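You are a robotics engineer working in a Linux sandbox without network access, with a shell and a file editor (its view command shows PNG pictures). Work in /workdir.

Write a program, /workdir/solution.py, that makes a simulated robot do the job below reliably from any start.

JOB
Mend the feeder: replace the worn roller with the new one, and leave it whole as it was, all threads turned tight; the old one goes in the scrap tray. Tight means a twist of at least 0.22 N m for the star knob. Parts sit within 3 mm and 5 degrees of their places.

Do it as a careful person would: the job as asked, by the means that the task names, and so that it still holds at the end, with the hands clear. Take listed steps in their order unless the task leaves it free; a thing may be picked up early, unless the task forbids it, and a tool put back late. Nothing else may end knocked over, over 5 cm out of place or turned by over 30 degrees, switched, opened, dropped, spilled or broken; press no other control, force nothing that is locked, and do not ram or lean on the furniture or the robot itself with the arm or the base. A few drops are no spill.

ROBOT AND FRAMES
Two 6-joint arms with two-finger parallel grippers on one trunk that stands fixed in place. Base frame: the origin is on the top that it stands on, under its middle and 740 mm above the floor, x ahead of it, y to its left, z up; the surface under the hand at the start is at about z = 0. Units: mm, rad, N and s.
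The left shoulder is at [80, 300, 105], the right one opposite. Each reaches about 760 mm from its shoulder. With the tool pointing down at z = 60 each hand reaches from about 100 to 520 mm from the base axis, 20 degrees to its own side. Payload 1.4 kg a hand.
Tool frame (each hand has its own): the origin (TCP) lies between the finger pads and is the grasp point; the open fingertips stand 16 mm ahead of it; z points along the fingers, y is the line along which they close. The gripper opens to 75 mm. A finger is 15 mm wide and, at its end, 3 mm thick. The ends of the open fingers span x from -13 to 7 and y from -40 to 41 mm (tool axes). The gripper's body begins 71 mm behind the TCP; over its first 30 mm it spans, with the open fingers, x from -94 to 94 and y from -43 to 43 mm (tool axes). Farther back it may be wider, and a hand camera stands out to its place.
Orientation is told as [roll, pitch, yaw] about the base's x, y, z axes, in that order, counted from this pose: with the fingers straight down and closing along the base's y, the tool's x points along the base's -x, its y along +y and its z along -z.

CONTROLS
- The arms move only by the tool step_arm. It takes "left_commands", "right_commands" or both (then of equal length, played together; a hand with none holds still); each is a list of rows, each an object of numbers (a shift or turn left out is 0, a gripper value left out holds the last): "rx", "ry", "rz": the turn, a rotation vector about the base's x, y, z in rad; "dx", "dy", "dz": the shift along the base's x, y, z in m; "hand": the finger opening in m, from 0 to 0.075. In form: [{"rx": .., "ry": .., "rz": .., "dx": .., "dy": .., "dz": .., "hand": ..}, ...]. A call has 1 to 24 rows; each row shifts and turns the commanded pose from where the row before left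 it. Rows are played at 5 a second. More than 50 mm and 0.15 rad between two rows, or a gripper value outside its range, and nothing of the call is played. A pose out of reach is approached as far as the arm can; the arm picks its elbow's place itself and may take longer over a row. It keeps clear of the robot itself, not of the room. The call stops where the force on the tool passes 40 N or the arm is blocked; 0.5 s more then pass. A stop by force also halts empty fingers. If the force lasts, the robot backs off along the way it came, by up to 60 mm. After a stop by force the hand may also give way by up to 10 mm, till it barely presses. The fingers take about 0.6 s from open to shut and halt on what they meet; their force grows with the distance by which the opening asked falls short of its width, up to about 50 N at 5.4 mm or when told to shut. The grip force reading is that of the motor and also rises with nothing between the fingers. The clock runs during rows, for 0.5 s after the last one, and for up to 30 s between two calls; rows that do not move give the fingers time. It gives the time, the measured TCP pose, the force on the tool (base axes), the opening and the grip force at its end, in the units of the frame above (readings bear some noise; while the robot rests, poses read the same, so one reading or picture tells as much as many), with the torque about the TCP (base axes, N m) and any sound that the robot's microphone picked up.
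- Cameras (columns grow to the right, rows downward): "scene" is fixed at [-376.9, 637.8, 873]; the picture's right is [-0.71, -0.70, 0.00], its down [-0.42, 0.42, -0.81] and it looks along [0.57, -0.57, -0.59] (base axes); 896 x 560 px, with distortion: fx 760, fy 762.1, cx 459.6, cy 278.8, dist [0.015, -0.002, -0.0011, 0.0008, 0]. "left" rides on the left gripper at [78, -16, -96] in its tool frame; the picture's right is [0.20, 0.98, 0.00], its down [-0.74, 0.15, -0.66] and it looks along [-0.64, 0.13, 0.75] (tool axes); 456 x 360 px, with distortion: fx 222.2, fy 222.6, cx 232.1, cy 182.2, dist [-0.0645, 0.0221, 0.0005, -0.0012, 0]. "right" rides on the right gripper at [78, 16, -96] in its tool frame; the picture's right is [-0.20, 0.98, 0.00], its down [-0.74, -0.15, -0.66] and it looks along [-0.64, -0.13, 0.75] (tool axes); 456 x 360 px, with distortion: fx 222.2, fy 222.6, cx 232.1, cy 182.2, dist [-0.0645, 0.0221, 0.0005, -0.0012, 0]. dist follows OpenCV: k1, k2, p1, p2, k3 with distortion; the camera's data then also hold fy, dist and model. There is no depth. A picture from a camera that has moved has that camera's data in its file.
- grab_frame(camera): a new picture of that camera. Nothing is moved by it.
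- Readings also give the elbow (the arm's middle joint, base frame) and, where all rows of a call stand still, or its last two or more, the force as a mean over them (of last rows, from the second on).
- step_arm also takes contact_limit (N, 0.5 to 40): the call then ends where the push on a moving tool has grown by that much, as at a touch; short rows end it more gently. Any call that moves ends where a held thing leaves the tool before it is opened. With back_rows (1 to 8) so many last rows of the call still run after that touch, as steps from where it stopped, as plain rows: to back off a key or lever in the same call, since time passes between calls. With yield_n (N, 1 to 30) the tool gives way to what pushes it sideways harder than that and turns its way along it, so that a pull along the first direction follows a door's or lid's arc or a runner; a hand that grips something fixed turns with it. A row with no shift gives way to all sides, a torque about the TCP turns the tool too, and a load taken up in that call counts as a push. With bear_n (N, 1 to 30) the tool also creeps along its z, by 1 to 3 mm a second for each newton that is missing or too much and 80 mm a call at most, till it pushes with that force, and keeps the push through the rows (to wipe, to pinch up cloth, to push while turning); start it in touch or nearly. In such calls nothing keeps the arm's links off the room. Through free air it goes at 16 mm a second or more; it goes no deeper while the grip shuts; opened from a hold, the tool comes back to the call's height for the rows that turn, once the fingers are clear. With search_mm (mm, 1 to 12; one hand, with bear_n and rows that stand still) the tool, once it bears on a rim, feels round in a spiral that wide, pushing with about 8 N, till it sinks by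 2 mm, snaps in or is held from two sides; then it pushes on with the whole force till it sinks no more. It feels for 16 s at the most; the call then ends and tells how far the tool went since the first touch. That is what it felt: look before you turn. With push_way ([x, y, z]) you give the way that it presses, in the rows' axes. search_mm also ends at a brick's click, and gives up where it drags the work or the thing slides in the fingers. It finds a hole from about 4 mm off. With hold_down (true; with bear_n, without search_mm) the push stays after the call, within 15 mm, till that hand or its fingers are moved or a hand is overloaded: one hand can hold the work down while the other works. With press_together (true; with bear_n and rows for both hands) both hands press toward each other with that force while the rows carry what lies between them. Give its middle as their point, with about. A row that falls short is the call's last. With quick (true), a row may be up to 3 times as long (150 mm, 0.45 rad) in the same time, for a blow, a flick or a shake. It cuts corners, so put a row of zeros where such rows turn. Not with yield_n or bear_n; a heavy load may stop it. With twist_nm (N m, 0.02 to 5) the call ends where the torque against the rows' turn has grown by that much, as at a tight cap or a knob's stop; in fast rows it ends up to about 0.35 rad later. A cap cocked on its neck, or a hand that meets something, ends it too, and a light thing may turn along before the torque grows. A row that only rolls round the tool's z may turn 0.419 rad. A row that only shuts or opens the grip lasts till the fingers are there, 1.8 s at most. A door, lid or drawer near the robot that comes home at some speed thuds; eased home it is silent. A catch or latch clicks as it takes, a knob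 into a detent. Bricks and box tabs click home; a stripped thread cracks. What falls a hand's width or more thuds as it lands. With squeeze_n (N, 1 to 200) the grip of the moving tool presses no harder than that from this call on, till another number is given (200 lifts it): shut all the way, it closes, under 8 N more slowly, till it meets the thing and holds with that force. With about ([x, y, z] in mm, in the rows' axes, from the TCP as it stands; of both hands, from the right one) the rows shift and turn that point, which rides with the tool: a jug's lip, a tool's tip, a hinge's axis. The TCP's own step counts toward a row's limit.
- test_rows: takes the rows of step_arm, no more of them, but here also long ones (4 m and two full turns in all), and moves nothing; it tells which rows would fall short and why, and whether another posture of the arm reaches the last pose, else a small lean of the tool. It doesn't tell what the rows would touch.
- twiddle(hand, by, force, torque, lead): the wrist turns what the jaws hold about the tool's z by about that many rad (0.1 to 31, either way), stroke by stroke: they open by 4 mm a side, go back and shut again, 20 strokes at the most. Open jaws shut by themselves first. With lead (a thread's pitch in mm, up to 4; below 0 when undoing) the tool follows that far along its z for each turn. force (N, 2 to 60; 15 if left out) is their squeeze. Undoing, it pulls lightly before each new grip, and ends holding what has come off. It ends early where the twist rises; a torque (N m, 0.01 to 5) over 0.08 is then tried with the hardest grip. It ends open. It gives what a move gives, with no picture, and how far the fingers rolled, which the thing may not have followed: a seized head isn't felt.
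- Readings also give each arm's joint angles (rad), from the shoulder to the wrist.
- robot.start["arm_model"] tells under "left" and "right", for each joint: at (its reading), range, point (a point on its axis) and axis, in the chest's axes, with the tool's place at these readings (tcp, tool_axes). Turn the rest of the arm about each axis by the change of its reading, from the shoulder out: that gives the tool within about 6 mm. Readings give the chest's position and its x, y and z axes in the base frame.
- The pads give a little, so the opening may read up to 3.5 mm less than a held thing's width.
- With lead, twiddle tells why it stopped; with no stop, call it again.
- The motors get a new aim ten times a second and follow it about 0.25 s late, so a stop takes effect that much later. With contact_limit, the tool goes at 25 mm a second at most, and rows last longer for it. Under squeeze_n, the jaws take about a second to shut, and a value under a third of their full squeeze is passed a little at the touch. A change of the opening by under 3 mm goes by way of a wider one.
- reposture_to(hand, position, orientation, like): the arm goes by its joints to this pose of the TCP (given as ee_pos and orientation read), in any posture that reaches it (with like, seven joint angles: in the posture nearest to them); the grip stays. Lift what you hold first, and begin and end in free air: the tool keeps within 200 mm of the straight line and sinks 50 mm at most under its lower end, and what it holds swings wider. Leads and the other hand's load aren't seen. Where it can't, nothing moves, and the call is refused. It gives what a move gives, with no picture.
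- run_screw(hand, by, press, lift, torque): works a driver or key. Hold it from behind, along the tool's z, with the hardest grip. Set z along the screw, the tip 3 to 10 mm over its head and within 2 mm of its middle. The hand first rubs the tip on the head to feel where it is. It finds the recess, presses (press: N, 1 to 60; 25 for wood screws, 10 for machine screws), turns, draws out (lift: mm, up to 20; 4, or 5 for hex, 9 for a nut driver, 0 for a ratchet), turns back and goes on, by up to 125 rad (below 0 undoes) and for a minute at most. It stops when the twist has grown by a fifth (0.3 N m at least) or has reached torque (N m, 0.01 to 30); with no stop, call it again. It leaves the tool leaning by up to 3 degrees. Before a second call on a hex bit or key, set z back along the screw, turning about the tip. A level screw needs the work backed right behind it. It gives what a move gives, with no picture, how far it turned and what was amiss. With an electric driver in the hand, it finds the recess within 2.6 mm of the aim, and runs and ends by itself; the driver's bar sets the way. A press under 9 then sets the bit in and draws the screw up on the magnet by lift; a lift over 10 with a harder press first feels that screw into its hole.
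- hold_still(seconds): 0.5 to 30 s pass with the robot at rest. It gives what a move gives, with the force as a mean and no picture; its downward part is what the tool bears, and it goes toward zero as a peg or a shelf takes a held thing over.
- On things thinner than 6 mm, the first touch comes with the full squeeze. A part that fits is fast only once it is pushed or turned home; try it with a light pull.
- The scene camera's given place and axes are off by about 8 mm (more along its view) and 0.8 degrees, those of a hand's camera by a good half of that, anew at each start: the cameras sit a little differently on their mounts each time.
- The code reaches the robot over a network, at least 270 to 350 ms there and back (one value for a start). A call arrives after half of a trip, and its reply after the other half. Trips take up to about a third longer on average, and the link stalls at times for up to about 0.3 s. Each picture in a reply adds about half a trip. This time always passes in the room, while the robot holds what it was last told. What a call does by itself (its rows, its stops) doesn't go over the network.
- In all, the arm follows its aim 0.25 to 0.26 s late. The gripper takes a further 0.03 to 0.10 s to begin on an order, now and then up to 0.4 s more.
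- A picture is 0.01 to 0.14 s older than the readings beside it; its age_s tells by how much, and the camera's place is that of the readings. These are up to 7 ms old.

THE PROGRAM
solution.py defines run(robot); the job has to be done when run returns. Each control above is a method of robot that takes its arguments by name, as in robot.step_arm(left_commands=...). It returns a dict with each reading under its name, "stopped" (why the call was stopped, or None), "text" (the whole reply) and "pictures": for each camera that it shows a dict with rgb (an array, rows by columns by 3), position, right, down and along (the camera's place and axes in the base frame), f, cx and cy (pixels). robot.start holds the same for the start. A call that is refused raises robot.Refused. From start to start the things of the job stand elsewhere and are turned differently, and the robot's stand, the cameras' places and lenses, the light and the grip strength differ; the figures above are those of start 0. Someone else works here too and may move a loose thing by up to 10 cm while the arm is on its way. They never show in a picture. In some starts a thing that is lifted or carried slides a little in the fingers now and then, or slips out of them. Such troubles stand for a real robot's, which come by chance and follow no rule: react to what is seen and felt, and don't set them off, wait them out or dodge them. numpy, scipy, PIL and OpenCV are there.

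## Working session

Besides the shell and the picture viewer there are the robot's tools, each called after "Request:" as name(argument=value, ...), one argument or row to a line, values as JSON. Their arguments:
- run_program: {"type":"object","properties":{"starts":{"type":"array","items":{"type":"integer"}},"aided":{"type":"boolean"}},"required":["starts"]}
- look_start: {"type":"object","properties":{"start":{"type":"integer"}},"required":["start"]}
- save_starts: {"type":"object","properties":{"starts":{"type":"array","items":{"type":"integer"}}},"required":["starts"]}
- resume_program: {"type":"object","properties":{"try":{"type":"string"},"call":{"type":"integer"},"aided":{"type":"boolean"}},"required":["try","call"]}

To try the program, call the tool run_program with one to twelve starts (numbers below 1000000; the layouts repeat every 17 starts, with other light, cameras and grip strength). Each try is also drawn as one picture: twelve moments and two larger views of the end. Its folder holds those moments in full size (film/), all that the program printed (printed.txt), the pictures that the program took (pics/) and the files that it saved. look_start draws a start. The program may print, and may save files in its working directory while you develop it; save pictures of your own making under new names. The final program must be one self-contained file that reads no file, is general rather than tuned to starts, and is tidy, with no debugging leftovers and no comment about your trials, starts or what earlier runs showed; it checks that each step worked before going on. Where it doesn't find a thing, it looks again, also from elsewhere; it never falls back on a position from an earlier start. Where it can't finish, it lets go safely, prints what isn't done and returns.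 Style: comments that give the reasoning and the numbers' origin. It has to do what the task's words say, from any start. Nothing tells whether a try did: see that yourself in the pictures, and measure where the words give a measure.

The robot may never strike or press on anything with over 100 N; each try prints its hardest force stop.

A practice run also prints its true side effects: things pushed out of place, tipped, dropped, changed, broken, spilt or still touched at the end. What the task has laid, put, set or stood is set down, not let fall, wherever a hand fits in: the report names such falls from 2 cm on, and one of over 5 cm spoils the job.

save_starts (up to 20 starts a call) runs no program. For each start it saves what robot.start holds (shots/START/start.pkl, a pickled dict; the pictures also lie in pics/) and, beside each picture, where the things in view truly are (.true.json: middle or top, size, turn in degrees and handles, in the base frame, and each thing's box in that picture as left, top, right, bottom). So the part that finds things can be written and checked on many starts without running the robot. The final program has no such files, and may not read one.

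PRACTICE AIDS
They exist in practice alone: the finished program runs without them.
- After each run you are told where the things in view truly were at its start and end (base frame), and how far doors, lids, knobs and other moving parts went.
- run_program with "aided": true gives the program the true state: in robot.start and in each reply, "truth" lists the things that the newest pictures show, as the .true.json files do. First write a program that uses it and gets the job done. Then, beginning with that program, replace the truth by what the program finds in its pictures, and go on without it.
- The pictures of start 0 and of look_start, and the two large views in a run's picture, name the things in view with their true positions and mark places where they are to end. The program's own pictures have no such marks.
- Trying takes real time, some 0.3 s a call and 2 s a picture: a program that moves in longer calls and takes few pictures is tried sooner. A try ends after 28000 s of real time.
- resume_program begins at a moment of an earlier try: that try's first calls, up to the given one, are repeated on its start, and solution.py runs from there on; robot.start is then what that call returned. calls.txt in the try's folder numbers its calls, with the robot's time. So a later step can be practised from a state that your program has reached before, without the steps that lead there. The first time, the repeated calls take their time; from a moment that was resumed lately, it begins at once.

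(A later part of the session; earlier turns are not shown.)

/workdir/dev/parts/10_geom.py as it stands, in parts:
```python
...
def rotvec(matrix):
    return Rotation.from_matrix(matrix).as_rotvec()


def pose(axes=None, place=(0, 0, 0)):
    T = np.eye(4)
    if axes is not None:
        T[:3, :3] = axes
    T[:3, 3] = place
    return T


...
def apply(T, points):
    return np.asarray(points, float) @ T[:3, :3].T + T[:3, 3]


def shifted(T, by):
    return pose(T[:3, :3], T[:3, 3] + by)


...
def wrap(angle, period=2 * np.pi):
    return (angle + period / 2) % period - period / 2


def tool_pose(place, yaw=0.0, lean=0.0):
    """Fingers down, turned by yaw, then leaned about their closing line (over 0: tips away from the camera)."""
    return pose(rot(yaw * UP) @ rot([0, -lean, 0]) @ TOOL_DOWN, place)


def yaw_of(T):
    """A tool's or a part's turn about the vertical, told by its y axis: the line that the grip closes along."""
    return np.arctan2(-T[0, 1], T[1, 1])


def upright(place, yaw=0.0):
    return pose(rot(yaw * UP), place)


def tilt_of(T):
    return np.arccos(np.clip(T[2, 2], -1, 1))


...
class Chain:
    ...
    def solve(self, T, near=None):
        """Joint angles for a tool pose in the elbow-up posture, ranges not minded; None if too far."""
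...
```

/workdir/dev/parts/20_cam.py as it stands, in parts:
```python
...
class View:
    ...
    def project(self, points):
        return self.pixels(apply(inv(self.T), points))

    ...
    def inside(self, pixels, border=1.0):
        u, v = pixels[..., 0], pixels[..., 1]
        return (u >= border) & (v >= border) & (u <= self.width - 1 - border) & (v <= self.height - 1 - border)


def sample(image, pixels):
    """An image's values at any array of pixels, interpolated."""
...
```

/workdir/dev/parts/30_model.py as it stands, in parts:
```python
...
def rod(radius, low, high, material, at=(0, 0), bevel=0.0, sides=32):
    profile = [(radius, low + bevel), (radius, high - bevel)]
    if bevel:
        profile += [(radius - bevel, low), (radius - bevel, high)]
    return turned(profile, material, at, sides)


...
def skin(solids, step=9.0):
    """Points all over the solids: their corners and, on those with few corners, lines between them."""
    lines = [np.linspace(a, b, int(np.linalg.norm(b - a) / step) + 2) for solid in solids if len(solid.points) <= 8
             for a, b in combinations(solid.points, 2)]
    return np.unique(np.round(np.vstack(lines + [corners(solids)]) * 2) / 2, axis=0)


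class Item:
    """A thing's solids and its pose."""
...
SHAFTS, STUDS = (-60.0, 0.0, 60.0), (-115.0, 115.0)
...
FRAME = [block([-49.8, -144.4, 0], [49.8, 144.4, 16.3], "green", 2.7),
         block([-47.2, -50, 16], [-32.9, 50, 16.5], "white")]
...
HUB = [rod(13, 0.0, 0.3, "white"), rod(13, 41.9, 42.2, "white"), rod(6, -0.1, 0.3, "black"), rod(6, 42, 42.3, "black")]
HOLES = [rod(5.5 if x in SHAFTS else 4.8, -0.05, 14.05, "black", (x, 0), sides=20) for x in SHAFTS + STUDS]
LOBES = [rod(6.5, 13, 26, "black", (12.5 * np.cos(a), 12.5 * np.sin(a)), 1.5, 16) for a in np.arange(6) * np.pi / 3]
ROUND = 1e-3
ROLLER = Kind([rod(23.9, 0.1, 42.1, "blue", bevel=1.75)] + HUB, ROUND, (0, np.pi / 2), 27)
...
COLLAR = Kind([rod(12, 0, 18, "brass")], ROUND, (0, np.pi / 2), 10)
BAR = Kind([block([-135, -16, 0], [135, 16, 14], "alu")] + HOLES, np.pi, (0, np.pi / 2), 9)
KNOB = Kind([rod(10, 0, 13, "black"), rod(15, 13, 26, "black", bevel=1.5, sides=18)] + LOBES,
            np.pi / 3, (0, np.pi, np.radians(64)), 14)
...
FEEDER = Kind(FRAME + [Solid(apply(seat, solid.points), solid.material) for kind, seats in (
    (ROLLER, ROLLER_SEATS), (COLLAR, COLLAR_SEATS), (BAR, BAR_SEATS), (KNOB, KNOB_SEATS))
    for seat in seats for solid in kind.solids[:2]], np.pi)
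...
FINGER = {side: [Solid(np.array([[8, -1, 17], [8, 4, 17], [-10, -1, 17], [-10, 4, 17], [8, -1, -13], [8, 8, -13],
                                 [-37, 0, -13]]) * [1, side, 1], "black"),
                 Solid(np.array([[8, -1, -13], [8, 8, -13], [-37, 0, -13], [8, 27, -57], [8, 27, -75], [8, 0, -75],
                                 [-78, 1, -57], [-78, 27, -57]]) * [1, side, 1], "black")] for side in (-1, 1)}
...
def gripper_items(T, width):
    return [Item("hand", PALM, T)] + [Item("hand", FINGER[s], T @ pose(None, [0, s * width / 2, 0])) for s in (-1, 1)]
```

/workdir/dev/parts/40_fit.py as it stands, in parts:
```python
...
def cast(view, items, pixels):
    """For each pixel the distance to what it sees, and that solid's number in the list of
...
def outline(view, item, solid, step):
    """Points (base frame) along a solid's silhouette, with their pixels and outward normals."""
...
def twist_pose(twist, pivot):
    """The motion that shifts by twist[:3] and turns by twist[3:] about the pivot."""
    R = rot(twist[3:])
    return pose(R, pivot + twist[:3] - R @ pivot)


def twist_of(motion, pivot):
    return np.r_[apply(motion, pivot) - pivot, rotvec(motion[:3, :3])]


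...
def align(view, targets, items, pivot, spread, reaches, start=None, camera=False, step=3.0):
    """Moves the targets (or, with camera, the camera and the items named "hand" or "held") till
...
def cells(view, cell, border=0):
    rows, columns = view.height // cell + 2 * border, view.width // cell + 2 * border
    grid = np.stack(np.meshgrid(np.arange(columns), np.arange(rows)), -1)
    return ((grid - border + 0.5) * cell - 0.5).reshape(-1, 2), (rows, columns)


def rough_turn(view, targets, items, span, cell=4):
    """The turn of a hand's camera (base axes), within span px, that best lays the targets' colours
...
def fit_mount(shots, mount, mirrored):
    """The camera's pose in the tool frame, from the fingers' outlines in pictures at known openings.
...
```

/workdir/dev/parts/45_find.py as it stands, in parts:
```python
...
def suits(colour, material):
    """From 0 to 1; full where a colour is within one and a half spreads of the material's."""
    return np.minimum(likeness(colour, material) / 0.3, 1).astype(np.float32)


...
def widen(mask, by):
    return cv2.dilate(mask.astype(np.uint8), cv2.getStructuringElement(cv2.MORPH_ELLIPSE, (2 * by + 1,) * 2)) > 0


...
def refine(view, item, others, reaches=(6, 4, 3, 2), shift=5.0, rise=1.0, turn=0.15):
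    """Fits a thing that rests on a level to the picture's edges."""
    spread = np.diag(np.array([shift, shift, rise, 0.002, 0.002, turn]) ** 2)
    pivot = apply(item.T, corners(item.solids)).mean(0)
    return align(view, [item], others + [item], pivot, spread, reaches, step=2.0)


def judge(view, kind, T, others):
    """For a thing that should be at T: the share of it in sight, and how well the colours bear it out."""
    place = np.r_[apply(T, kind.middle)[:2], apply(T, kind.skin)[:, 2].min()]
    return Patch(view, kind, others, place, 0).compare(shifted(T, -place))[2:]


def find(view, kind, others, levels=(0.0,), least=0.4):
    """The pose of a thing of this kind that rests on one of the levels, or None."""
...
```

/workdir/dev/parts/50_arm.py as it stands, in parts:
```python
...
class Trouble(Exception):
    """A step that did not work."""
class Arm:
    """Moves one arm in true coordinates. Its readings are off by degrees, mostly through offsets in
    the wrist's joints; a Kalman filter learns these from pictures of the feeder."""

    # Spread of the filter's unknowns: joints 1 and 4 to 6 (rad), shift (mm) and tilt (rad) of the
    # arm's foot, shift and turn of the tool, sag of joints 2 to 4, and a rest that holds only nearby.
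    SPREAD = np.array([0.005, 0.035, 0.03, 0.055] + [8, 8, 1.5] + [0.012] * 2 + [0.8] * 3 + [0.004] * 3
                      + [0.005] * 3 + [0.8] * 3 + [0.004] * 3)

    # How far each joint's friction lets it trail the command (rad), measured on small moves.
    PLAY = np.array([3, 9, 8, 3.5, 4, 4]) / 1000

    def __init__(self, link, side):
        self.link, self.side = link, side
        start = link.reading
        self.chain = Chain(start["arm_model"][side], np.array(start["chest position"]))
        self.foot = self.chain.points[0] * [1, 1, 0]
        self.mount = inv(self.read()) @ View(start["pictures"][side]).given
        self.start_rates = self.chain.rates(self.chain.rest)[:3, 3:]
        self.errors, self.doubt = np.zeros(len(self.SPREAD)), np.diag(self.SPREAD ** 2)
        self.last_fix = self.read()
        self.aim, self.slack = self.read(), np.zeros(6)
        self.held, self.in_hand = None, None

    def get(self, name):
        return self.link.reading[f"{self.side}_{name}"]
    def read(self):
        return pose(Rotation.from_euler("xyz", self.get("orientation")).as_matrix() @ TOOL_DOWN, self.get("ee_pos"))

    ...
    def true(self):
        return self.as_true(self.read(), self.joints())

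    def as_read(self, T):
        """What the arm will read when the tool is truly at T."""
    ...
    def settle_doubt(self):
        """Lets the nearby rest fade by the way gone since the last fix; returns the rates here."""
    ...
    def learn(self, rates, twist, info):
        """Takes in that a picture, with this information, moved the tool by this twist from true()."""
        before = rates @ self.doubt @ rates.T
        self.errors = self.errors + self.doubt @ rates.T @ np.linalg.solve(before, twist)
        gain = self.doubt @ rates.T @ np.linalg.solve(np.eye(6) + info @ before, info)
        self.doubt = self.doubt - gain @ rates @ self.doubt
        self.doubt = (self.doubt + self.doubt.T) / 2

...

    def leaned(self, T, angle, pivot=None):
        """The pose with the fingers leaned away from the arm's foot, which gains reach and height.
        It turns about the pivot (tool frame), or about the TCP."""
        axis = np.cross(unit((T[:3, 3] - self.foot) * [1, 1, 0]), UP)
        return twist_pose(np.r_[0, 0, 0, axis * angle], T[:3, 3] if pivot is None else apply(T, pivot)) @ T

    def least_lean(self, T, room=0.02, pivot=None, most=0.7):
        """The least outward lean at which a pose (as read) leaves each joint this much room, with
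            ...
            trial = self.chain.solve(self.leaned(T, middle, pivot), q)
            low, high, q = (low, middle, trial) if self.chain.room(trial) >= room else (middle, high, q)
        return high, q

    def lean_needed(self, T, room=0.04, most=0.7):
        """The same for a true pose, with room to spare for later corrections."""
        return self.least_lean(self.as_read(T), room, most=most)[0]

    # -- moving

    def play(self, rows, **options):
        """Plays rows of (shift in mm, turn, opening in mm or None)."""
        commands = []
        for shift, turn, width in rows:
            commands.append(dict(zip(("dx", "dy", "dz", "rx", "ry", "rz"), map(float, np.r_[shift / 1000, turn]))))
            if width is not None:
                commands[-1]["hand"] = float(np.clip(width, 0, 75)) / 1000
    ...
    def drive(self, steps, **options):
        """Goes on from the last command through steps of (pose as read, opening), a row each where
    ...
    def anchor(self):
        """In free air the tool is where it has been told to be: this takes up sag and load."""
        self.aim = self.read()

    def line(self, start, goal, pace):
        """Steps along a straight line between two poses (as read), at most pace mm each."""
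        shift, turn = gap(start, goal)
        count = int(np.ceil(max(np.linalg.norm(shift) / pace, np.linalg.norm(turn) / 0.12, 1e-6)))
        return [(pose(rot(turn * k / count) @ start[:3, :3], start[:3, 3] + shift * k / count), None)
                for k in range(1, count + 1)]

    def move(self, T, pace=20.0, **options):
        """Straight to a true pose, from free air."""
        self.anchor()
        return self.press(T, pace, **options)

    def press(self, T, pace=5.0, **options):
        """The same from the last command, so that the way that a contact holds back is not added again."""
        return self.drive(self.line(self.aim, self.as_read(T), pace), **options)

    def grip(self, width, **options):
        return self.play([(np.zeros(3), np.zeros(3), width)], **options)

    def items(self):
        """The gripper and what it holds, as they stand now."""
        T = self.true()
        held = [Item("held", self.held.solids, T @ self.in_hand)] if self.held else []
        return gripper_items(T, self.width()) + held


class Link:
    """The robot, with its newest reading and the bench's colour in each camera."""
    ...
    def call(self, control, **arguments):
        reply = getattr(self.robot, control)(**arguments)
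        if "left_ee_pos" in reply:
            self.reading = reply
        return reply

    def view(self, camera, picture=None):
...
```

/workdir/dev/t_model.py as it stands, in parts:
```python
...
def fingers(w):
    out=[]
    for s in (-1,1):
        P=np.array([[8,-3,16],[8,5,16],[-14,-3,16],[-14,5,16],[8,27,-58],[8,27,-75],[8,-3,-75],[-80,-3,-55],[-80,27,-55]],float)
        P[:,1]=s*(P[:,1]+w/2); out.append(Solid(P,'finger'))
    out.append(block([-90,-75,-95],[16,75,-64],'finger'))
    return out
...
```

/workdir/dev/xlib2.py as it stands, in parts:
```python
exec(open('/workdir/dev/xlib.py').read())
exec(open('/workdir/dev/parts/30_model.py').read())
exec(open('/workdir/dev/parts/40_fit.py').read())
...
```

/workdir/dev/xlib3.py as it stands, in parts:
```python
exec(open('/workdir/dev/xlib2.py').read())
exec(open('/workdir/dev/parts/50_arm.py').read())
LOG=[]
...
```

```bash
cd /workdir/dev/parts; python3 - <<'E'
s=open('30_model.py').read()
s=s.replace("for x in SHAFTS + STUDS]\nLOBES","for x in SHAFTS + STUDS]\nLOBES")
s=s.replace('"alu")] + HOLES, np.pi, (0, np.pi / 2), 9)','"alu")] + HOLES, np.pi, (0,), 9)')
s+='''

FINGER_SKIN = {side: skin(FINGER[side]) for side in (-1, 1)}
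BODY_SKIN = np.mgrid[-94:94:19j, -43:43:9j, -101:-71:2j].reshape(3, -1).T      # as the robot's data give it


def gripper_skin(width):
    return np.vstack([BODY_SKIN] + [FINGER_SKIN[s] + [0, s * width / 2, 0] for s in (-1, 1)])
'''
open('30_model.py','w').write(s)

s=open('50_arm.py').read()
s=s.replace("SPREAD = np.array([0.005, 0.035, 0.03, 0.055] + [8, 8, 1.5]","SPREAD = np.array([0.015, 0.035, 0.03, 0.055] + [16, 16, 1.5]")
s=s.replace('''        self.held, self.in_hand = None, None

''','''        self.held, self.in_hand, self.closed_to = None, None, None
        self.calibrated = False

''',1)
s=s.replace('''    def leaned(self, T, angle, pivot=None):''','''    def distance(self, place):
        return np.linalg.norm((np.asarray(place) - self.foot)[..., :2], axis=-1)

    def around(self, heading, distance, z):
        return self.foot + [distance * np.cos(heading), distance * np.sin(heading), z]

    def reaches(self, T, spare=0.0):
        """Whether a true pose is in reach (with a spare lean), with room left for later corrections."""
        return self.chain.room(self.chain.solve(self.leaned(self.as_read(T), spare))) > 0.04

    def leaned(self, T, angle, pivot=None):''')
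a=s.index('    def lean_needed('); b=s.index('    # -- moving')
s=s[:a]+s[b:]
s=s.replace('''        reply = getattr(self.robot, control)(**arguments)
''','''        try:
            reply = getattr(self.robot, control)(**arguments)
        except self.robot.Refused as refusal:
            raise Trouble(f"{control} was refused: {refusal}") from None
''')
open('50_arm.py','w').write(s)
E
cat > 60_bench.py <<'E'


# ---------------------------------------------------------------- what stands where

class Part(Item):
    """A thing of the job. Its state is "seated" (on the feeder), "loose" (at rest at T), "held" or
    "lost". entry is the height of its underside at which it meets its shaft or stud."""

    def __init__(self, name, kind, seat=None, entry=None):
        super().__init__(name, kind.solids, seat)
        self.kind, self.seat, self.entry = kind, seat, entry
        self.state = "lost" if seat is None else "seated"

    def middle(self):
        return apply(self.T, self.kind.middle)


class Bench:
    """The known things, and maps of the bench top: where it has been seen bare, and how high things are."""

    CELL, CORNER = 3.0, np.array([-150.0, -810.0])
    GRID = np.dstack([*np.meshgrid(np.arange(300) * CELL - 150, np.arange(540) * CELL - 810), np.zeros((540, 300))])

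    def __init__(self, feet):
        # The arms' feet and the post between them, 50 mm in radius, with some room around them.
        self.robot = Item("robot", [rod(65, 0, 500, "black", at[:2], sides=12) for at in feet + [(0, 0)]], np.eye(4))
        self.frame, self.parts = None, []
        self.bare = np.zeros(self.GRID.shape[:2], bool)

    def things(self, but=None):
        present = [part for part in self.parts if part.state in ("seated", "loose") and part is not but]
        return present + ([self.frame] if self.frame else [])

    def landmarks(self):
        """What the cameras take their bearings from: the feeder's parts whose outline is exact."""
        return [self.frame] + [p for p in self.parts if p.state == "seated" and p.kind in (ROLLER, BAR)]

    def at(self, chart, points):
        index = np.rint((points[..., :2] - self.CORNER) / self.CELL).astype(int)
        return chart[np.clip(index[..., 1], 0, chart.shape[0] - 1), np.clip(index[..., 0], 0, chart.shape[1] - 1)]

    def note(self, view, items, close):
        """Marks the bench as bare where a picture shows it so. A close picture also takes the mark
        back where it shows something, 12 mm wide or more, that none of the items accounts for."""
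        pixels = view.project(self.GRID)
        shown = view.inside(pixels) & ((self.GRID - view.T[:3, 3]) @ view.T[:3, 2] > 50)
        plain = np.zeros(shown.shape, np.float32)
        plain[shown] = suits(sample(view.colour, pixels[shown]), "bench")
        coarse, shape = cells(view, 6)
        covered = widen((cast(view, items, coarse)[1] >= 0).reshape(shape), 1)
        shown[shown] = sample(covered.astype(np.float32), (pixels[shown] + 0.5) / 6 - 0.5) < 0.3
        self.bare |= shown & (cv2.medianBlur(plain, 5) > 0.4)
        if close:
            strange = shown & (plain < 0.03) & (np.linalg.norm(self.GRID - view.T[:3, 3], axis=2) < 300)
            self.bare &= cv2.morphologyEx(strange.astype(np.uint8), cv2.MORPH_OPEN, np.ones((4, 4))) == 0

    def behind(self):
        """The far side of the feeder, where the leaflet stands."""
        return apply(inv(self.frame.T), self.GRID)[..., 0] > 50

    def heights(self, but=None, margin=3.0):
        top = np.zeros(self.bare.shape, np.float32)
        shapes = [apply(item.T, solid.points) for item in self.things(but) + [self.robot] for solid in item.solids]
        for points in sorted(shapes, key=lambda points: points[:, 2].max()):
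            outline_cells = cv2.convexHull(np.rint((points[:, :2] - self.CORNER) / self.CELL).astype(np.int32))
            cv2.fillConvexPoly(top, outline_cells, float(points[:, 2].max()))
        if self.frame:
            # Whatever hides the bench on the far side is taken to rise as steeply as a leaflet on its stand.
            unknown = self.behind() & ~self.bare & (top == 0)
            top = np.maximum(top, 2 * self.CELL * cv2.distanceTransform(unknown.astype(np.uint8), cv2.DIST_L2, 3) - 30)
        size = 2 * int(round(margin / self.CELL)) + 1
        return cv2.dilate(top, cv2.getStructuringElement(cv2.MORPH_ELLIPSE, (size, size)))

    def clearance(self, heights, points):
        return (points[:, 2] - self.at(heights, points)).min()

    def elbow_room(self, part):
        """For each cell, how far it is to the nearest place that is not free for the part."""
        free = self.bare & (self.heights(part, 0) == 0)
        return self.CELL * cv2.distanceTransform(free.astype(np.uint8), cv2.DIST_L2, 5)

    def fits(self, room, kind, places, yaw, gap=28.0):
        """Whether a part may stand at the places, with a gap around it for the open fingers."""
        half = (kind.size[0] - kind.size[1]) / 2
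        spine = np.linspace(-half, half, 13)[:, None] * [np.cos(yaw), np.sin(yaw), 0]
        return self.at(room, places[..., None, :] + spine).min(-1) >= kind.size[1] / 2 + gap

    def spots(self, part, arms):
        """Free places (place, yaw) for a part within easy reach of the arms, the nearest first."""
        room, places = self.elbow_room(part), self.GRID[::5, ::5][~self.behind()[::5, ::5]]
        far = np.array([arm.distance(places) for arm in arms])
        keep = (far.min(0) > 170) & (far.max(0) < 430)
        places, far = places[keep], far.max(0)[keep]
        cost = np.linalg.norm((places - part.middle())[:, :2], axis=1) + 1.5 * np.maximum(far - 330, 0)
        found = []
        for turn in np.radians([0, 30, -30, 60, -60, 90]) if part.kind is BAR else [0.0]:
            yaw = yaw_of(part.T) + turn
            fitting = np.flatnonzero(self.fits(room, part.kind, places, yaw))
            found += [(cost[k] + 100 * abs(turn), places[k], yaw) for k in fitting]
        chosen = []
        for _, place, yaw in sorted(found, key=lambda entry: entry[0]):
            if all(np.linalg.norm(place - other) > 40 or yaw != turned_to for other, turned_to in chosen):
                chosen.append((place, yaw))
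                if len(chosen) == 12:
                    break
        return chosen

    def route(self, arm, goal, width):
        """Steps that lead straight up, around the arm's foot and to a place above the goal, no higher
        than it takes to clear everything by 12 mm. A loose roller may stand anywhere, unseen."""
        start, heights = arm.true(), np.maximum(self.heights(margin=12), ROLLER.size[2])
        body = gripper_skin(max(arm.width(), width or 0))
        pivot = arm.in_hand[:3, 3] if arm.held else None
        if arm.held:
            body = np.vstack([body, apply(arm.in_hand, arm.held.kind.skin)])
        ends, tilts = [], []
        for T in (start, goal):
            heading = arm.heading(T[:3, 3])
            ends.append([heading, arm.distance(T[:3, 3]), T[2, 3], wrap(yaw_of(T) - heading)])
            tilts.append(rot(-yaw_of(T) * UP) @ T[:3, :3])
        change, tilt = np.subtract(ends[1], ends[0]), rotvec(tilts[1] @ tilts[0].T)
        way = np.hypot(change[0] * max(ends[0][1], ends[1][1]), change[1])
        count = int(max(way / 28, (abs(change[0] + change[3]) + np.linalg.norm(tilt)) / 0.135)) + 1
        path = []
        for share in np.linspace(0, 1, count + 1):
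            heading, distance, z, roll = ends[0] + share * change
            T = pose(rot((heading + roll) * UP) @ rot(share * tilt) @ tilts[0], arm.around(heading, distance, z))
            for _ in range(4):
                lean = arm.least_lean(arm.as_read(T), pivot=pivot)[0]
                if lean == np.inf:
                    return None
                lack = 12 - self.clearance(heights, apply(arm.leaned(T, lean, pivot), body))
                if lack < 2:
                    break
                T = shifted(T, lack * UP)
            path.append(T)
        levels = np.array([T[2, 3] for T in path])
        path = [arm.as_read(shifted(T, (levels[max(k - 1, 0):k + 2].max() - T[2, 3]) * UP)) for k, T in enumerate(path)]
        # The tool trails its command, so it waits a row at the top before it goes sideways.
        return arm.line(arm.read(), path[0], 20) + [(T, width) for T in path]
E
cat > 70_scout.py <<'E'


# ---------------------------------------------------------------- moving about and looking

class Scout:
    """Both arms and all cameras. Places count from the feeder: each camera is fitted to its outline."""

    def __init__(self, robot):
        self.link = Link(robot)
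        self.arms = [Arm(self.link, side) for side in ("left", "right")]
        self.bench = Bench([arm.foot for arm in self.arms])
        self.first_views = {name: self.link.view(name, picture) for name, picture in robot.start["pictures"].items()}
        self.scene_shift = np.zeros(3)
        self.working = None

    # -- moving

    def travel(self, arm, goal, width=None):
        """Goes to a place above the goal. One arm works at a time; the other waits off to its side."""
        if self.working not in (None, arm):
            self.rest(self.working)
        self.working = arm
        steps = self.bench.route(arm, goal, width)
        if steps is None:
            raise Trouble(f"the {arm.side} hand has no clear way to {np.round(goal[:3, 3])}")
        arm.anchor()
        if not arm.drive(steps):
            raise Trouble(f"the {arm.side} hand was stopped on its way")

    def rest(self, arm):
        heading = np.sign(arm.foot[1])
        self.travel(arm, tool_pose(arm.around(heading, 220, 175), heading))
        self.working = None

    def gaze(self, arm, place, swing=0.0):
        """Puts the hand's camera where it sees a place in the part of its picture that the fingers leave free."""
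        heading, distance = arm.heading(place), arm.distance(place)
        radius = np.clip(distance - 30, 170, 350)
        lean = np.clip(np.arctan2(distance - radius - 30, 240), 0, 0.6)
        self.travel(arm, arm.leaned(tool_pose(arm.around(heading, radius, 175), heading + swing), lean), 75)

    # -- pictures

    def scene(self, view=None):
        view = view or self.link.view("scene")
        view.T = shifted(view.given, self.scene_shift)
        return view

    def look(self, arm, rough=False):
        """A picture from the hand, which also corrects what is known of the hand and of its load.
        view.fixed tells whether the feeder was made out in it."""
        view = self.link.view(arm.side)
        if arm.held:
            self.check_grip(arm)
        view.fixed = self.take_bearings(arm, view, rough)
        if arm.held:
            self.fit_held(arm, view)
        if arm.calibrated:
            self.bench.note(view, self.bench.things() + arm.items(), close=True)
        return view

    def take_bearings(self, arm, view, rough):
        rates = arm.settle_doubt()
        tool, spread, landmarks = arm.true(), rates @ arm.doubt @ rates.T, self.bench.landmarks()
        pivot, start = tool[:3, 3], np.zeros(6)

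        def place_camera(twist):
            view.T = twist_pose(twist, pivot) @ tool @ arm.mount
            return self.bench.things() + arm.items(view.T @ inv(arm.mount))

        for _ in range(2 if rough else 0):
            # The apparent turn is shared out between a shift and a turn by how doubtful each of them is.
            turn = rough_turn(view, landmarks, place_camera(start), 80)
            sight = self.bench.frame.T[:3, 3] + 50 * UP - view.T[:3, 3]
            across = np.cross(sight, np.eye(3)).T / (sight @ sight)
            effect = np.hstack([across, np.eye(3) + across @ np.cross(np.eye(3), view.T[:3, 3] - pivot).T])
            start = start + spread @ effect.T @ np.linalg.solve(effect @ spread @ effect.T, turn)
        for reaches in [(10, 8, 6, 4, 3, 2, 2)] if rough else [(5, 3, 2, 2), (10, 7, 5, 3, 2, 2)]:
            fit = align(view, landmarks, place_camera(start), pivot, spread, reaches, start, camera=True)
            fixed = fit.share > 0.55 and fit.count > 30
            if fixed:
                arm.learn(rates, twist_of(view.T @ inv(tool @ arm.mount), pivot), fit.info)
            if fixed or fit.count < 10:
                break
        view.T = arm.true() @ arm.mount
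        return fixed

    def check_grip(self, arm):
        """The jaws are told to shut, so they close on whatever leaves them."""
        part = arm.held
        part.T = arm.true() @ arm.in_hand
        if arm.width() < arm.closed_to - 6:
            arm.held, part.state = None, "lost"
            raise Trouble(f"the {part.name} slipped out of the fingers")

    def fit_held(self, arm, view):
        """Finds how the part lies in the fingers. It can slide in the pads' plane and turn in it."""
        tool, part = arm.true(), arm.held
        others = self.bench.things() + gripper_items(tool, arm.width())
        axes = np.kron(np.eye(2), tool[:3, :3])

        def fitted(slide, turn, reaches):
            item = Item("held", part.solids, tool @ twist_pose(np.r_[slide, 0, turn, 0], GRIP_POINT) @ arm.in_hand)
            spread = axes @ np.diag(np.array([2, 0.4, 1.5, 0.002, 0.02, 0.01]) ** 2) @ axes.T
            fit = align(view, [item], others + [item], apply(tool, GRIP_POINT), spread, reaches, step=1.5)
            return fit.share, inv(tool) @ item.T

        share, in_hand = fitted([0, 0, 0], 0, (6, 4, 3, 2, 2))
        if share < 0.45:
            tries = [fitted([x, 0, z], turn, (8, 6, 4, 3, 2, 2)) for x in (-6, 0, 6) for z in (0, 6)
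                     for turn in (-0.2, 0, 0.2)]
            share, in_hand = max([(share + 0.1, in_hand)] + tries, key=lambda found: found[0])
        view.held_share = share
        arm.in_hand, part.T = in_hand, tool @ in_hand

    # -- getting to know the place

    def find_feeder(self):
        """Looks for the feeder, and sends the arms to their sides. The scene camera sees it unless an arm
        hides it; a match of 0.15 lets the arm cover half of it, and the hand's camera checks it later."""
        def spotted(view):
            T = find(view, FEEDER, [], least=0.15)
            if T is not None:
                self.bench.frame = Item("feeder", FRAME, upright(T[:3, 3] * [1, 1, 0], yaw_of(T)))
            return T is not None

        for arm in self.arms:
            arm.move(shifted(arm.true(), 55 * UP))      # the hands start lower than the knobs
            self.rest(arm)
        if spotted(self.scene()) or spotted(self.first_views["scene"]):
            return
        for arm in self.arms:
            for heading in np.radians([0, -35, -70]) * np.sign(arm.foot[1]):
                self.gaze(arm, arm.around(heading, 320, 0))
                view = self.link.view(arm.side)
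                view.T = arm.true() @ arm.mount
                if spotted(view):
                    return
        raise Trouble("the feeder was not found")

    def calibrate(self, arm):
        """Fits the hand's camera to its fingers, then the arm's errors to the feeder, seen from three sides."""
        shots = [(self.first_views[arm.side], 75.0)]
        for swing in (0.0, 0.8, -0.8):
            for width in (30, 75):
                arm.grip(width)
                shots.append((self.link.view(arm.side), arm.width()))
            mount, share = fit_mount(shots, arm.mount, arm.side == "right")
            if share > 0.5:
                break
            self.gaze(arm, self.bench.frame.T[:3, 3], swing)      # another background for the black fingers
        arm.mount, views = mount, []
        for swing in (0.0, 0.9, -0.9, 0.45, -0.45, 0.0):
            self.gaze(arm, self.bench.frame.T[:3, 3], swing)
            view = self.look(arm, rough=len(views) < 1)
            views += [view] if view.fixed else []
            if len(views) == 3:
                break
        if not views:
            raise Trouble(f"the {arm.side} hand's camera does not make out the feeder")
        arm.calibrated = True
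        return views

    # -- the loose things

    def sighted(self, part, view, arm=None):
        """Whether a picture shows the part, wherever it has got to; if so, it is loose there."""
        others = self.bench.things(part) + (arm.items() if arm else [])
        T = find(view, part.kind, others)
        if T is None:
            return False
        if part.kind is BAR and part.T is not None and T[:3, 0] @ part.T[:3, 0] < 0:
            T = T @ upright((0, 0, 0), np.pi)
        part.T, part.state = T, "loose"
        return True

    def search(self, part):
        """Looks for a part with the working hand, the scene camera and then both hands all over the bench."""
        arm = self.working
        if arm and not arm.held and self.sighted(part, self.look(arm), arm) or self.sighted(part, self.scene()):
            return
        last = self.bench.frame.T[:3, 3] if part.T is None else part.T[:3, 3]
        stations = [(arm, arm.around(heading, distance, 0)) for arm in self.arms if not arm.held
                    for heading in np.radians([-75, -50, -25, 0, 25, 50, 75]) for distance in (210, 400)]
        stations.sort(key=lambda station: np.linalg.norm(station[1] - last) + 150 * (station[0] is not self.working))
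        for count, (arm, place) in enumerate(stations):
            if not arm.calibrated:
                self.calibrate(arm)
            self.gaze(arm, place)
            if self.sighted(part, self.look(arm), arm) or count % 4 == 3 and self.sighted(part, self.scene()):
                return
        raise Trouble(f"the {part.name} was not found")

    def track(self, part, view, arm):
        """Corrects a loose part's place by a close picture. Plans must be made anew if it is elsewhere."""
        others = self.bench.things(part) + arm.items()
        trial = Item(part.name, part.solids, part.T)
        refine(view, trial, others, (10, 7, 5, 3, 2, 2))
        sight, match = judge(view, part.kind, trial.T, others)
        if sight > 0.15 and match > 0.4:
            part.T = trial.T
            return
        if not self.sighted(part, view, arm):
            part.state = "lost"
        raise Trouble(f"the {part.name} is not where it was")
E
cat > 80_handle.py <<'E'


# ---------------------------------------------------------------- picking and placing

ANY_YAW = np.radians(np.arange(0, 360, 15))
GENTLY = {"contact_limit": 20}      # N; the joints' friction alone reads as up to 15


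class Target:
    """Where a part is to rest: the place, the yaws allowed, its tilt about the closing line, and the
    height up to which a shaft guides it."""

    def __init__(self, place, yaws=ANY_YAW, tilt=0.0, guided=0.0):
        self.place, self.yaws, self.tilt, self.guided = place, yaws, tilt, guided

    def poses(self, kind, hold):
        """The part's poses there, when the tool has this pose in the part's frame."""
        turn = upright((0, 0, 0), yaw_of(hold) if self.tilt else 0.0)
        T = pose(rot([0, self.tilt, 0])) @ inv(turn)
        T = shifted(T, -apply(T, kind.skin)[:, 2].min() * UP) if self.tilt else T
        return [upright(self.place, yaw) @ T for yaw in self.yaws]


def seat_of(part):
    return Target(part.seat[:3, 3], [yaw_of(part.seat)] if part.kind is BAR else ANY_YAW, guided=part.entry + 4)


def hold_on(kind, turn, lean, back=0.0):
    """The tool's pose in a part's frame: turned about the part's axis, leaned, and drawn back."""
    return tool_pose([0, 0, kind.grip_height], turn, lean) @ pose(None, -GRIP_POINT - back * UP)


def opening_for(kind, hold):
    """The part's width between the fingers, and 9 mm on either side."""
    return min(np.ptp(kind.skin @ hold[:3, 1]) + 18, 75)


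class Handler(Scout):
    """Plans grips that suit both ends of a move, and carries parts."""

    # -- planning

    def best_pair(self, arm, kind, pairs, heights, guided):
        """Of (part's pose, hold) pairs, the one within reach and clear of other things at which the
        wrist is rolled the least. The fingers must close on a level line and lean by 47 degrees at most."""
        def roll(pair):
            tool = pair[0] @ pair[1]
            return abs(wrap(yaw_of(tool) - arm.heading(tool[:3, 3])))

        for T, hold in sorted(pairs, key=roll):
            tool = T @ hold
            if (tool[2, 2] < -0.68 and abs(tool[2, 1]) < 0.2 and roll((T, hold)) < 2.0 and arm.distance(T[:3, 3]) < 540
                    and self.bench.clearance(heights, apply(tool, gripper_skin(opening_for(kind, hold)))) > 1
                    and arm.reaches(tool) and (guided < T[2, 3] or arm.reaches(shifted(tool, (guided - T[2, 3]) * UP)))):
                return T, hold
        return None

    def resting_pose(self, arm, part, hold, target, heights):
        pairs = [(T, hold) for T in target.poses(part.kind, hold)]
        pair = self.best_pair(arm, part.kind, pairs, heights, target.guided)
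        return pair and pair[0]

    def plan(self, part, targets_for, arms, leans=None):
        """An arm and a hold that serve both where the part is and at one of that arm's targets."""
        kind, heights = part.kind, self.bench.heights(part)
        standing = tilt_of(part.T) < 0.3
        # A lean gains height. A part on its side is gripped at a slant and turned up by leaning the other way.
        leans = leans or ((0, 0.09, 0.17, 0.26, 0.35, 0.45) if standing else (0.56, -0.56, 0.785, -0.785, 1.1, 2.356, -2.356))
        poses = [part.T]
        if not standing and kind is not KNOB:
            poses.append(part.T @ twist_pose(np.r_[0, 0, 0, np.pi, 0, 0], kind.middle))      # its ends are alike
        step = max(kind.period if abs(part.T[2, 2]) > 0.95 else kind.period / 2, ANY_YAW[1])
        guided = part.entry + 4 if part.state == "seated" else 0.0
        for arm in sorted(arms, key=lambda arm: (arm is not self.working, arm.distance(part.middle()))):
            targets = targets_for(arm)
            for lean, back in [(lean, back) for lean in leans for back in (0, 3)]:
                pairs = [(T, hold_on(kind, turn, lean, back)) for T in poses for turn in np.arange(0, 6.28, step)]
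                while pair := self.best_pair(arm, kind, pairs, heights, guided):
                    if any(self.resting_pose(arm, part, pair[1], target, heights) is not None for target in targets):
                        part.T = pair[0]
                        return arm, pair[1]
                    pairs = [other for other in pairs if kind is BAR and other[1] is not pair[1]]
        return None

    def parking(self, part, arms):
        return [Target(place, [yaw, yaw + np.pi] if part.kind is BAR else ANY_YAW)
                for place, yaw in self.bench.spots(part, arms)]

    def fetch(self, part, targets_for, arms=None, leans=None):
        """Gets the part into a hand that can bring it to a target. Where no one grip does that, it is
        first stood up, or turned on its side, or handed over on the bench."""
        arms = arms or self.arms
        for arm in self.arms:
            if arm.held:
                self.park(arm)
        for _ in range(8):
            if part.state == "lost":
                self.search(part)
            standing = tilt_of(part.T) < 0.3
            ways = [lambda arm: self.parking(part, self.arms)] if standing else []
            ways.append(lambda arm: self.parking(part, [arm]))
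            if not standing:
                ways.append(lambda arm: [Target(t.place, arm.heading(t.place) + np.array([1.57, -1.57]), tilt)
                                         for t in self.parking(part, [arm])[:3] for tilt in (1.57, -1.57)])
            plan, way = self.plan(part, targets_for, arms, leans) if standing else None, None
            while not plan and ways:
                way = ways.pop(0)
                plan = self.plan(part, way, self.arms)
            if not plan:
                raise Trouble(f"no hand can get hold of the {part.name}")
            arm, hold = plan
            if not arm.calibrated:
                self.calibrate(arm)      # its reach is known only then
                continue
            self.take(arm, part, hold)
            if way is None:
                return arm
            self.set_down(arm, way(arm))
        raise Trouble(f"no grip on the {part.name} suits where it has to go")

    # -- doing

    def steer(self, arm, goal, within, lever=0.0):
        """Small moves till the tool is at the goal; a turn counts as the way it makes at the lever's end."""
        for _ in range(4):
            shift, turn = gap(arm.true(), goal)
            if np.linalg.norm(shift[:2]) + lever * abs(turn[2]) < within and abs(shift[2]) < 1.5:
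                return True
            if not arm.move(goal):
                raise Trouble(f"the {arm.side} hand met something")
        return False

    def lower(self, arm, goal):
        if not arm.move(goal, **GENTLY):
            raise Trouble(f"the {arm.side} hand met something on its way down")

    def close_on(self, arm, part, hold):
        """Shuts the fingers; the pads give, so they read up to 3.5 mm less than the part's width."""
        arm.grip(0)
        width = np.ptp(part.kind.skin @ hold[:3, 1])
        if not -6 < arm.width() - width < 5:
            raise Trouble(f"the fingers closed to {arm.width():.0f} mm on the {part.name}")
        arm.held, arm.in_hand, arm.closed_to, part.state = part, inv(hold), arm.width(), "held"

    def take(self, arm, part, hold):
        self.travel(arm, part.T @ hold, opening_for(part.kind, hold))
        for above in (True, False):
            view = self.look(arm)
            if part.state == "loose":
                self.track(part, view, arm)
            if above:
                self.lower(arm, shifted(part.T @ hold, 2 * UP))
        self.steer(arm, part.T @ hold, 1.2, part.kind.size[0] / 2)
        rise = part.entry + 5 - part.T[2, 3] if part.state == "seated" else 20
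        self.close_on(arm, part, hold)
        lifted = arm.press(shifted(arm.true(), rise * UP), 15, contact_limit=30)
        self.check_grip(arm)
        if not lifted:
            raise Trouble(f"the {part.name} is stuck")
        self.look(arm)

    def release(self, arm, state):
        """Takes the push off first, or the open hand would spring down."""
        part, hold = arm.held, inv(arm.in_hand)
        self.check_grip(arm)
        arm.press(arm.true())
        arm.grip(opening_for(part.kind, hold))
        arm.held, part.state = None, state

    def carry(self, arm, targets):
        """Goes above the first target that suits the grip; gives it, and the part's pose there."""
        part, hold = arm.held, inv(arm.in_hand)
        heights = self.bench.heights(part)
        for target in targets:
            T = self.resting_pose(arm, part, hold, target, heights)
            if T is not None and self.bench.route(arm, T @ hold, None):
                self.travel(arm, T @ hold)
                return target, T
        raise Trouble(f"the {part.name} cannot be brought to its place with this grip")

    def put(self, arm, T):
        """Lowers the part to rest at T. The last 5 mm lie beyond it: they allow for errors of height."""
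        part = arm.held
        self.lower(arm, shifted(T, 8 * UP) @ inv(arm.in_hand))
        arm.press(shifted(T, -5 * UP) @ inv(arm.in_hand), **GENTLY)
        self.check_grip(arm)
        if part.T[2, 3] > T[2, 3] + 6:
            raise Trouble(f"something is under the {part.name}")
        self.release(arm, "loose")
        part.T = shifted(T, (part.T[:3, 3] - T[:3, 3]) * [1, 1, 0])
        self.travel(arm, arm.true())
        self.track(part, self.look(arm), arm)

    def set_down(self, arm, targets):
        part = arm.held
        for _ in range(3):
            target, T = self.carry(arm, targets)
            self.look(arm)
            if self.bench.fits(self.bench.elbow_room(part), part.kind, target.place, yaw_of(T), gap=8):
                return self.put(arm, T)
            targets = [other for other in targets if np.linalg.norm(other.place - target.place) > 60]
        raise Trouble(f"there is no free place for the {part.name}")

    def park(self, arm):
        self.set_down(arm, self.parking(arm.held, [arm]))

    def line_up(self, arm, T):
        """Holds the part 3 mm over its shaft or stud, till a picture shows it on the axis."""
        part = arm.held
        over = shifted(T, (part.entry + 3 - T[2, 3]) * UP)
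        for _ in range(5):
            view = self.look(arm)
            if np.linalg.norm(rotvec(arm.in_hand[:3, :3].T @ self.taken_as[:3, :3])) > 0.07:
                raise Trouble(f"the {part.name} has turned in the fingers")
            shift, turn = gap(part.T, over)
            miss = np.linalg.norm(shift[:2]) + part.kind.size[0] / 2 * abs(turn[2])
            if view.fixed and miss < 0.9 and abs(shift[2]) < 2:
                break
            self.steer(arm, over @ inv(arm.in_hand), 0.6, part.kind.size[0] / 2)
        arm.anchor()

    def feel_around(self, arm, T):
        """Pushes toward T along a spiral 3 mm wide, twisting a little for the bar's two ends."""
        steps = []
        for k in range(1, 24):
            twist = np.r_[np.sqrt(k / 23) * 3 * np.array([np.cos(0.9 * k), np.sin(0.9 * k), 0]), 0, 0, 0.012 * np.sin(0.55 * k)]
            steps.append((arm.as_read(twist_pose(twist, T[:3, 3]) @ T @ inv(arm.in_hand)), None))
        arm.drive(steps + [(arm.as_read(T @ inv(arm.in_hand)), None)])

    def push_to(self, arm, T, z, beyond):
        """Pushes the part down its axis to a height, feeling around if it stops short. The arm is a
        spring of 0.8 N/mm, so the way beyond sets the force."""
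        goal = shifted(T, (z - beyond - T[2, 3]) * UP)
        arm.press(goal @ inv(arm.in_hand), **GENTLY)
        self.check_grip(arm)
        if arm.held.T[2, 3] > z + 2.5:
            self.feel_around(arm, shifted(T, (max(z - beyond, arm.held.T[2, 3] - 10) - T[2, 3]) * UP))
            arm.press(goal @ inv(arm.in_hand), **GENTLY)
            self.check_grip(arm)
        return arm.held.T[2, 3] <= z + 2.5

    def insert(self, arm):
        """Slides the held part down its shaft or studs onto its seat, and lets go of it there."""
        part = arm.held
        _, T = self.carry(arm, [seat_of(part)])
        for _ in range(3):
            self.line_up(arm, T)
            if self.push_to(arm, T, part.entry - 6, 2) and self.push_to(arm, T, T[2, 3], 6):
                self.look(arm)      # the part may have slid up between the fingers instead
                if abs(part.T[2, 3] - T[2, 3]) < 2.5:
                    self.release(arm, "seated")
                    part.T = T
                    return
            arm.press(shifted(T, (part.entry + 6 - T[2, 3]) * UP) @ inv(arm.in_hand), 15, contact_limit=30)
        raise Trouble(f"the {part.name} does not go onto its seat")
E
python3 - <<'E'
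s=open('50_arm.py').read()
s=s.replace('''    def items(self):
        """The gripper and what it holds, as they stand now."""
        T = self.true()
''','''    def items(self, T=None):
        """The gripper and what it holds, as they stand now or with the tool at T."""
        T = self.true() if T is None else T
''')
s=s.replace("self.held, self.in_hand, self.closed_to = None, None, None","self.held, self.in_hand, self.taken_as, self.closed_to = None, None, None, None")
open('50_arm.py','w').write(s)
s=open('80_handle.py').read()
s=s.replace("self.taken_as[:3, :3]","arm.taken_as[:3, :3]")
s=s.replace('''        arm.held, arm.in_hand, arm.closed_to, part.state = part, inv(hold), arm.width(), "held"
''','''        arm.held, arm.closed_to, part.state = part, arm.width(), "held"
        arm.in_hand = arm.taken_as = inv(hold)
''')
open('80_handle.py','w').write(s)
s=open('30_model.py').read()
s=s.replace("FINGER_SKIN = {","GRIP_POINT = np.array([0.0, 0.0, 10.0])      # in the tool frame, 6 mm short of the finger tips\nFINGER_SKIN = {")
open('30_model.py','w').write(s)
E
```

```text
(no output)
```

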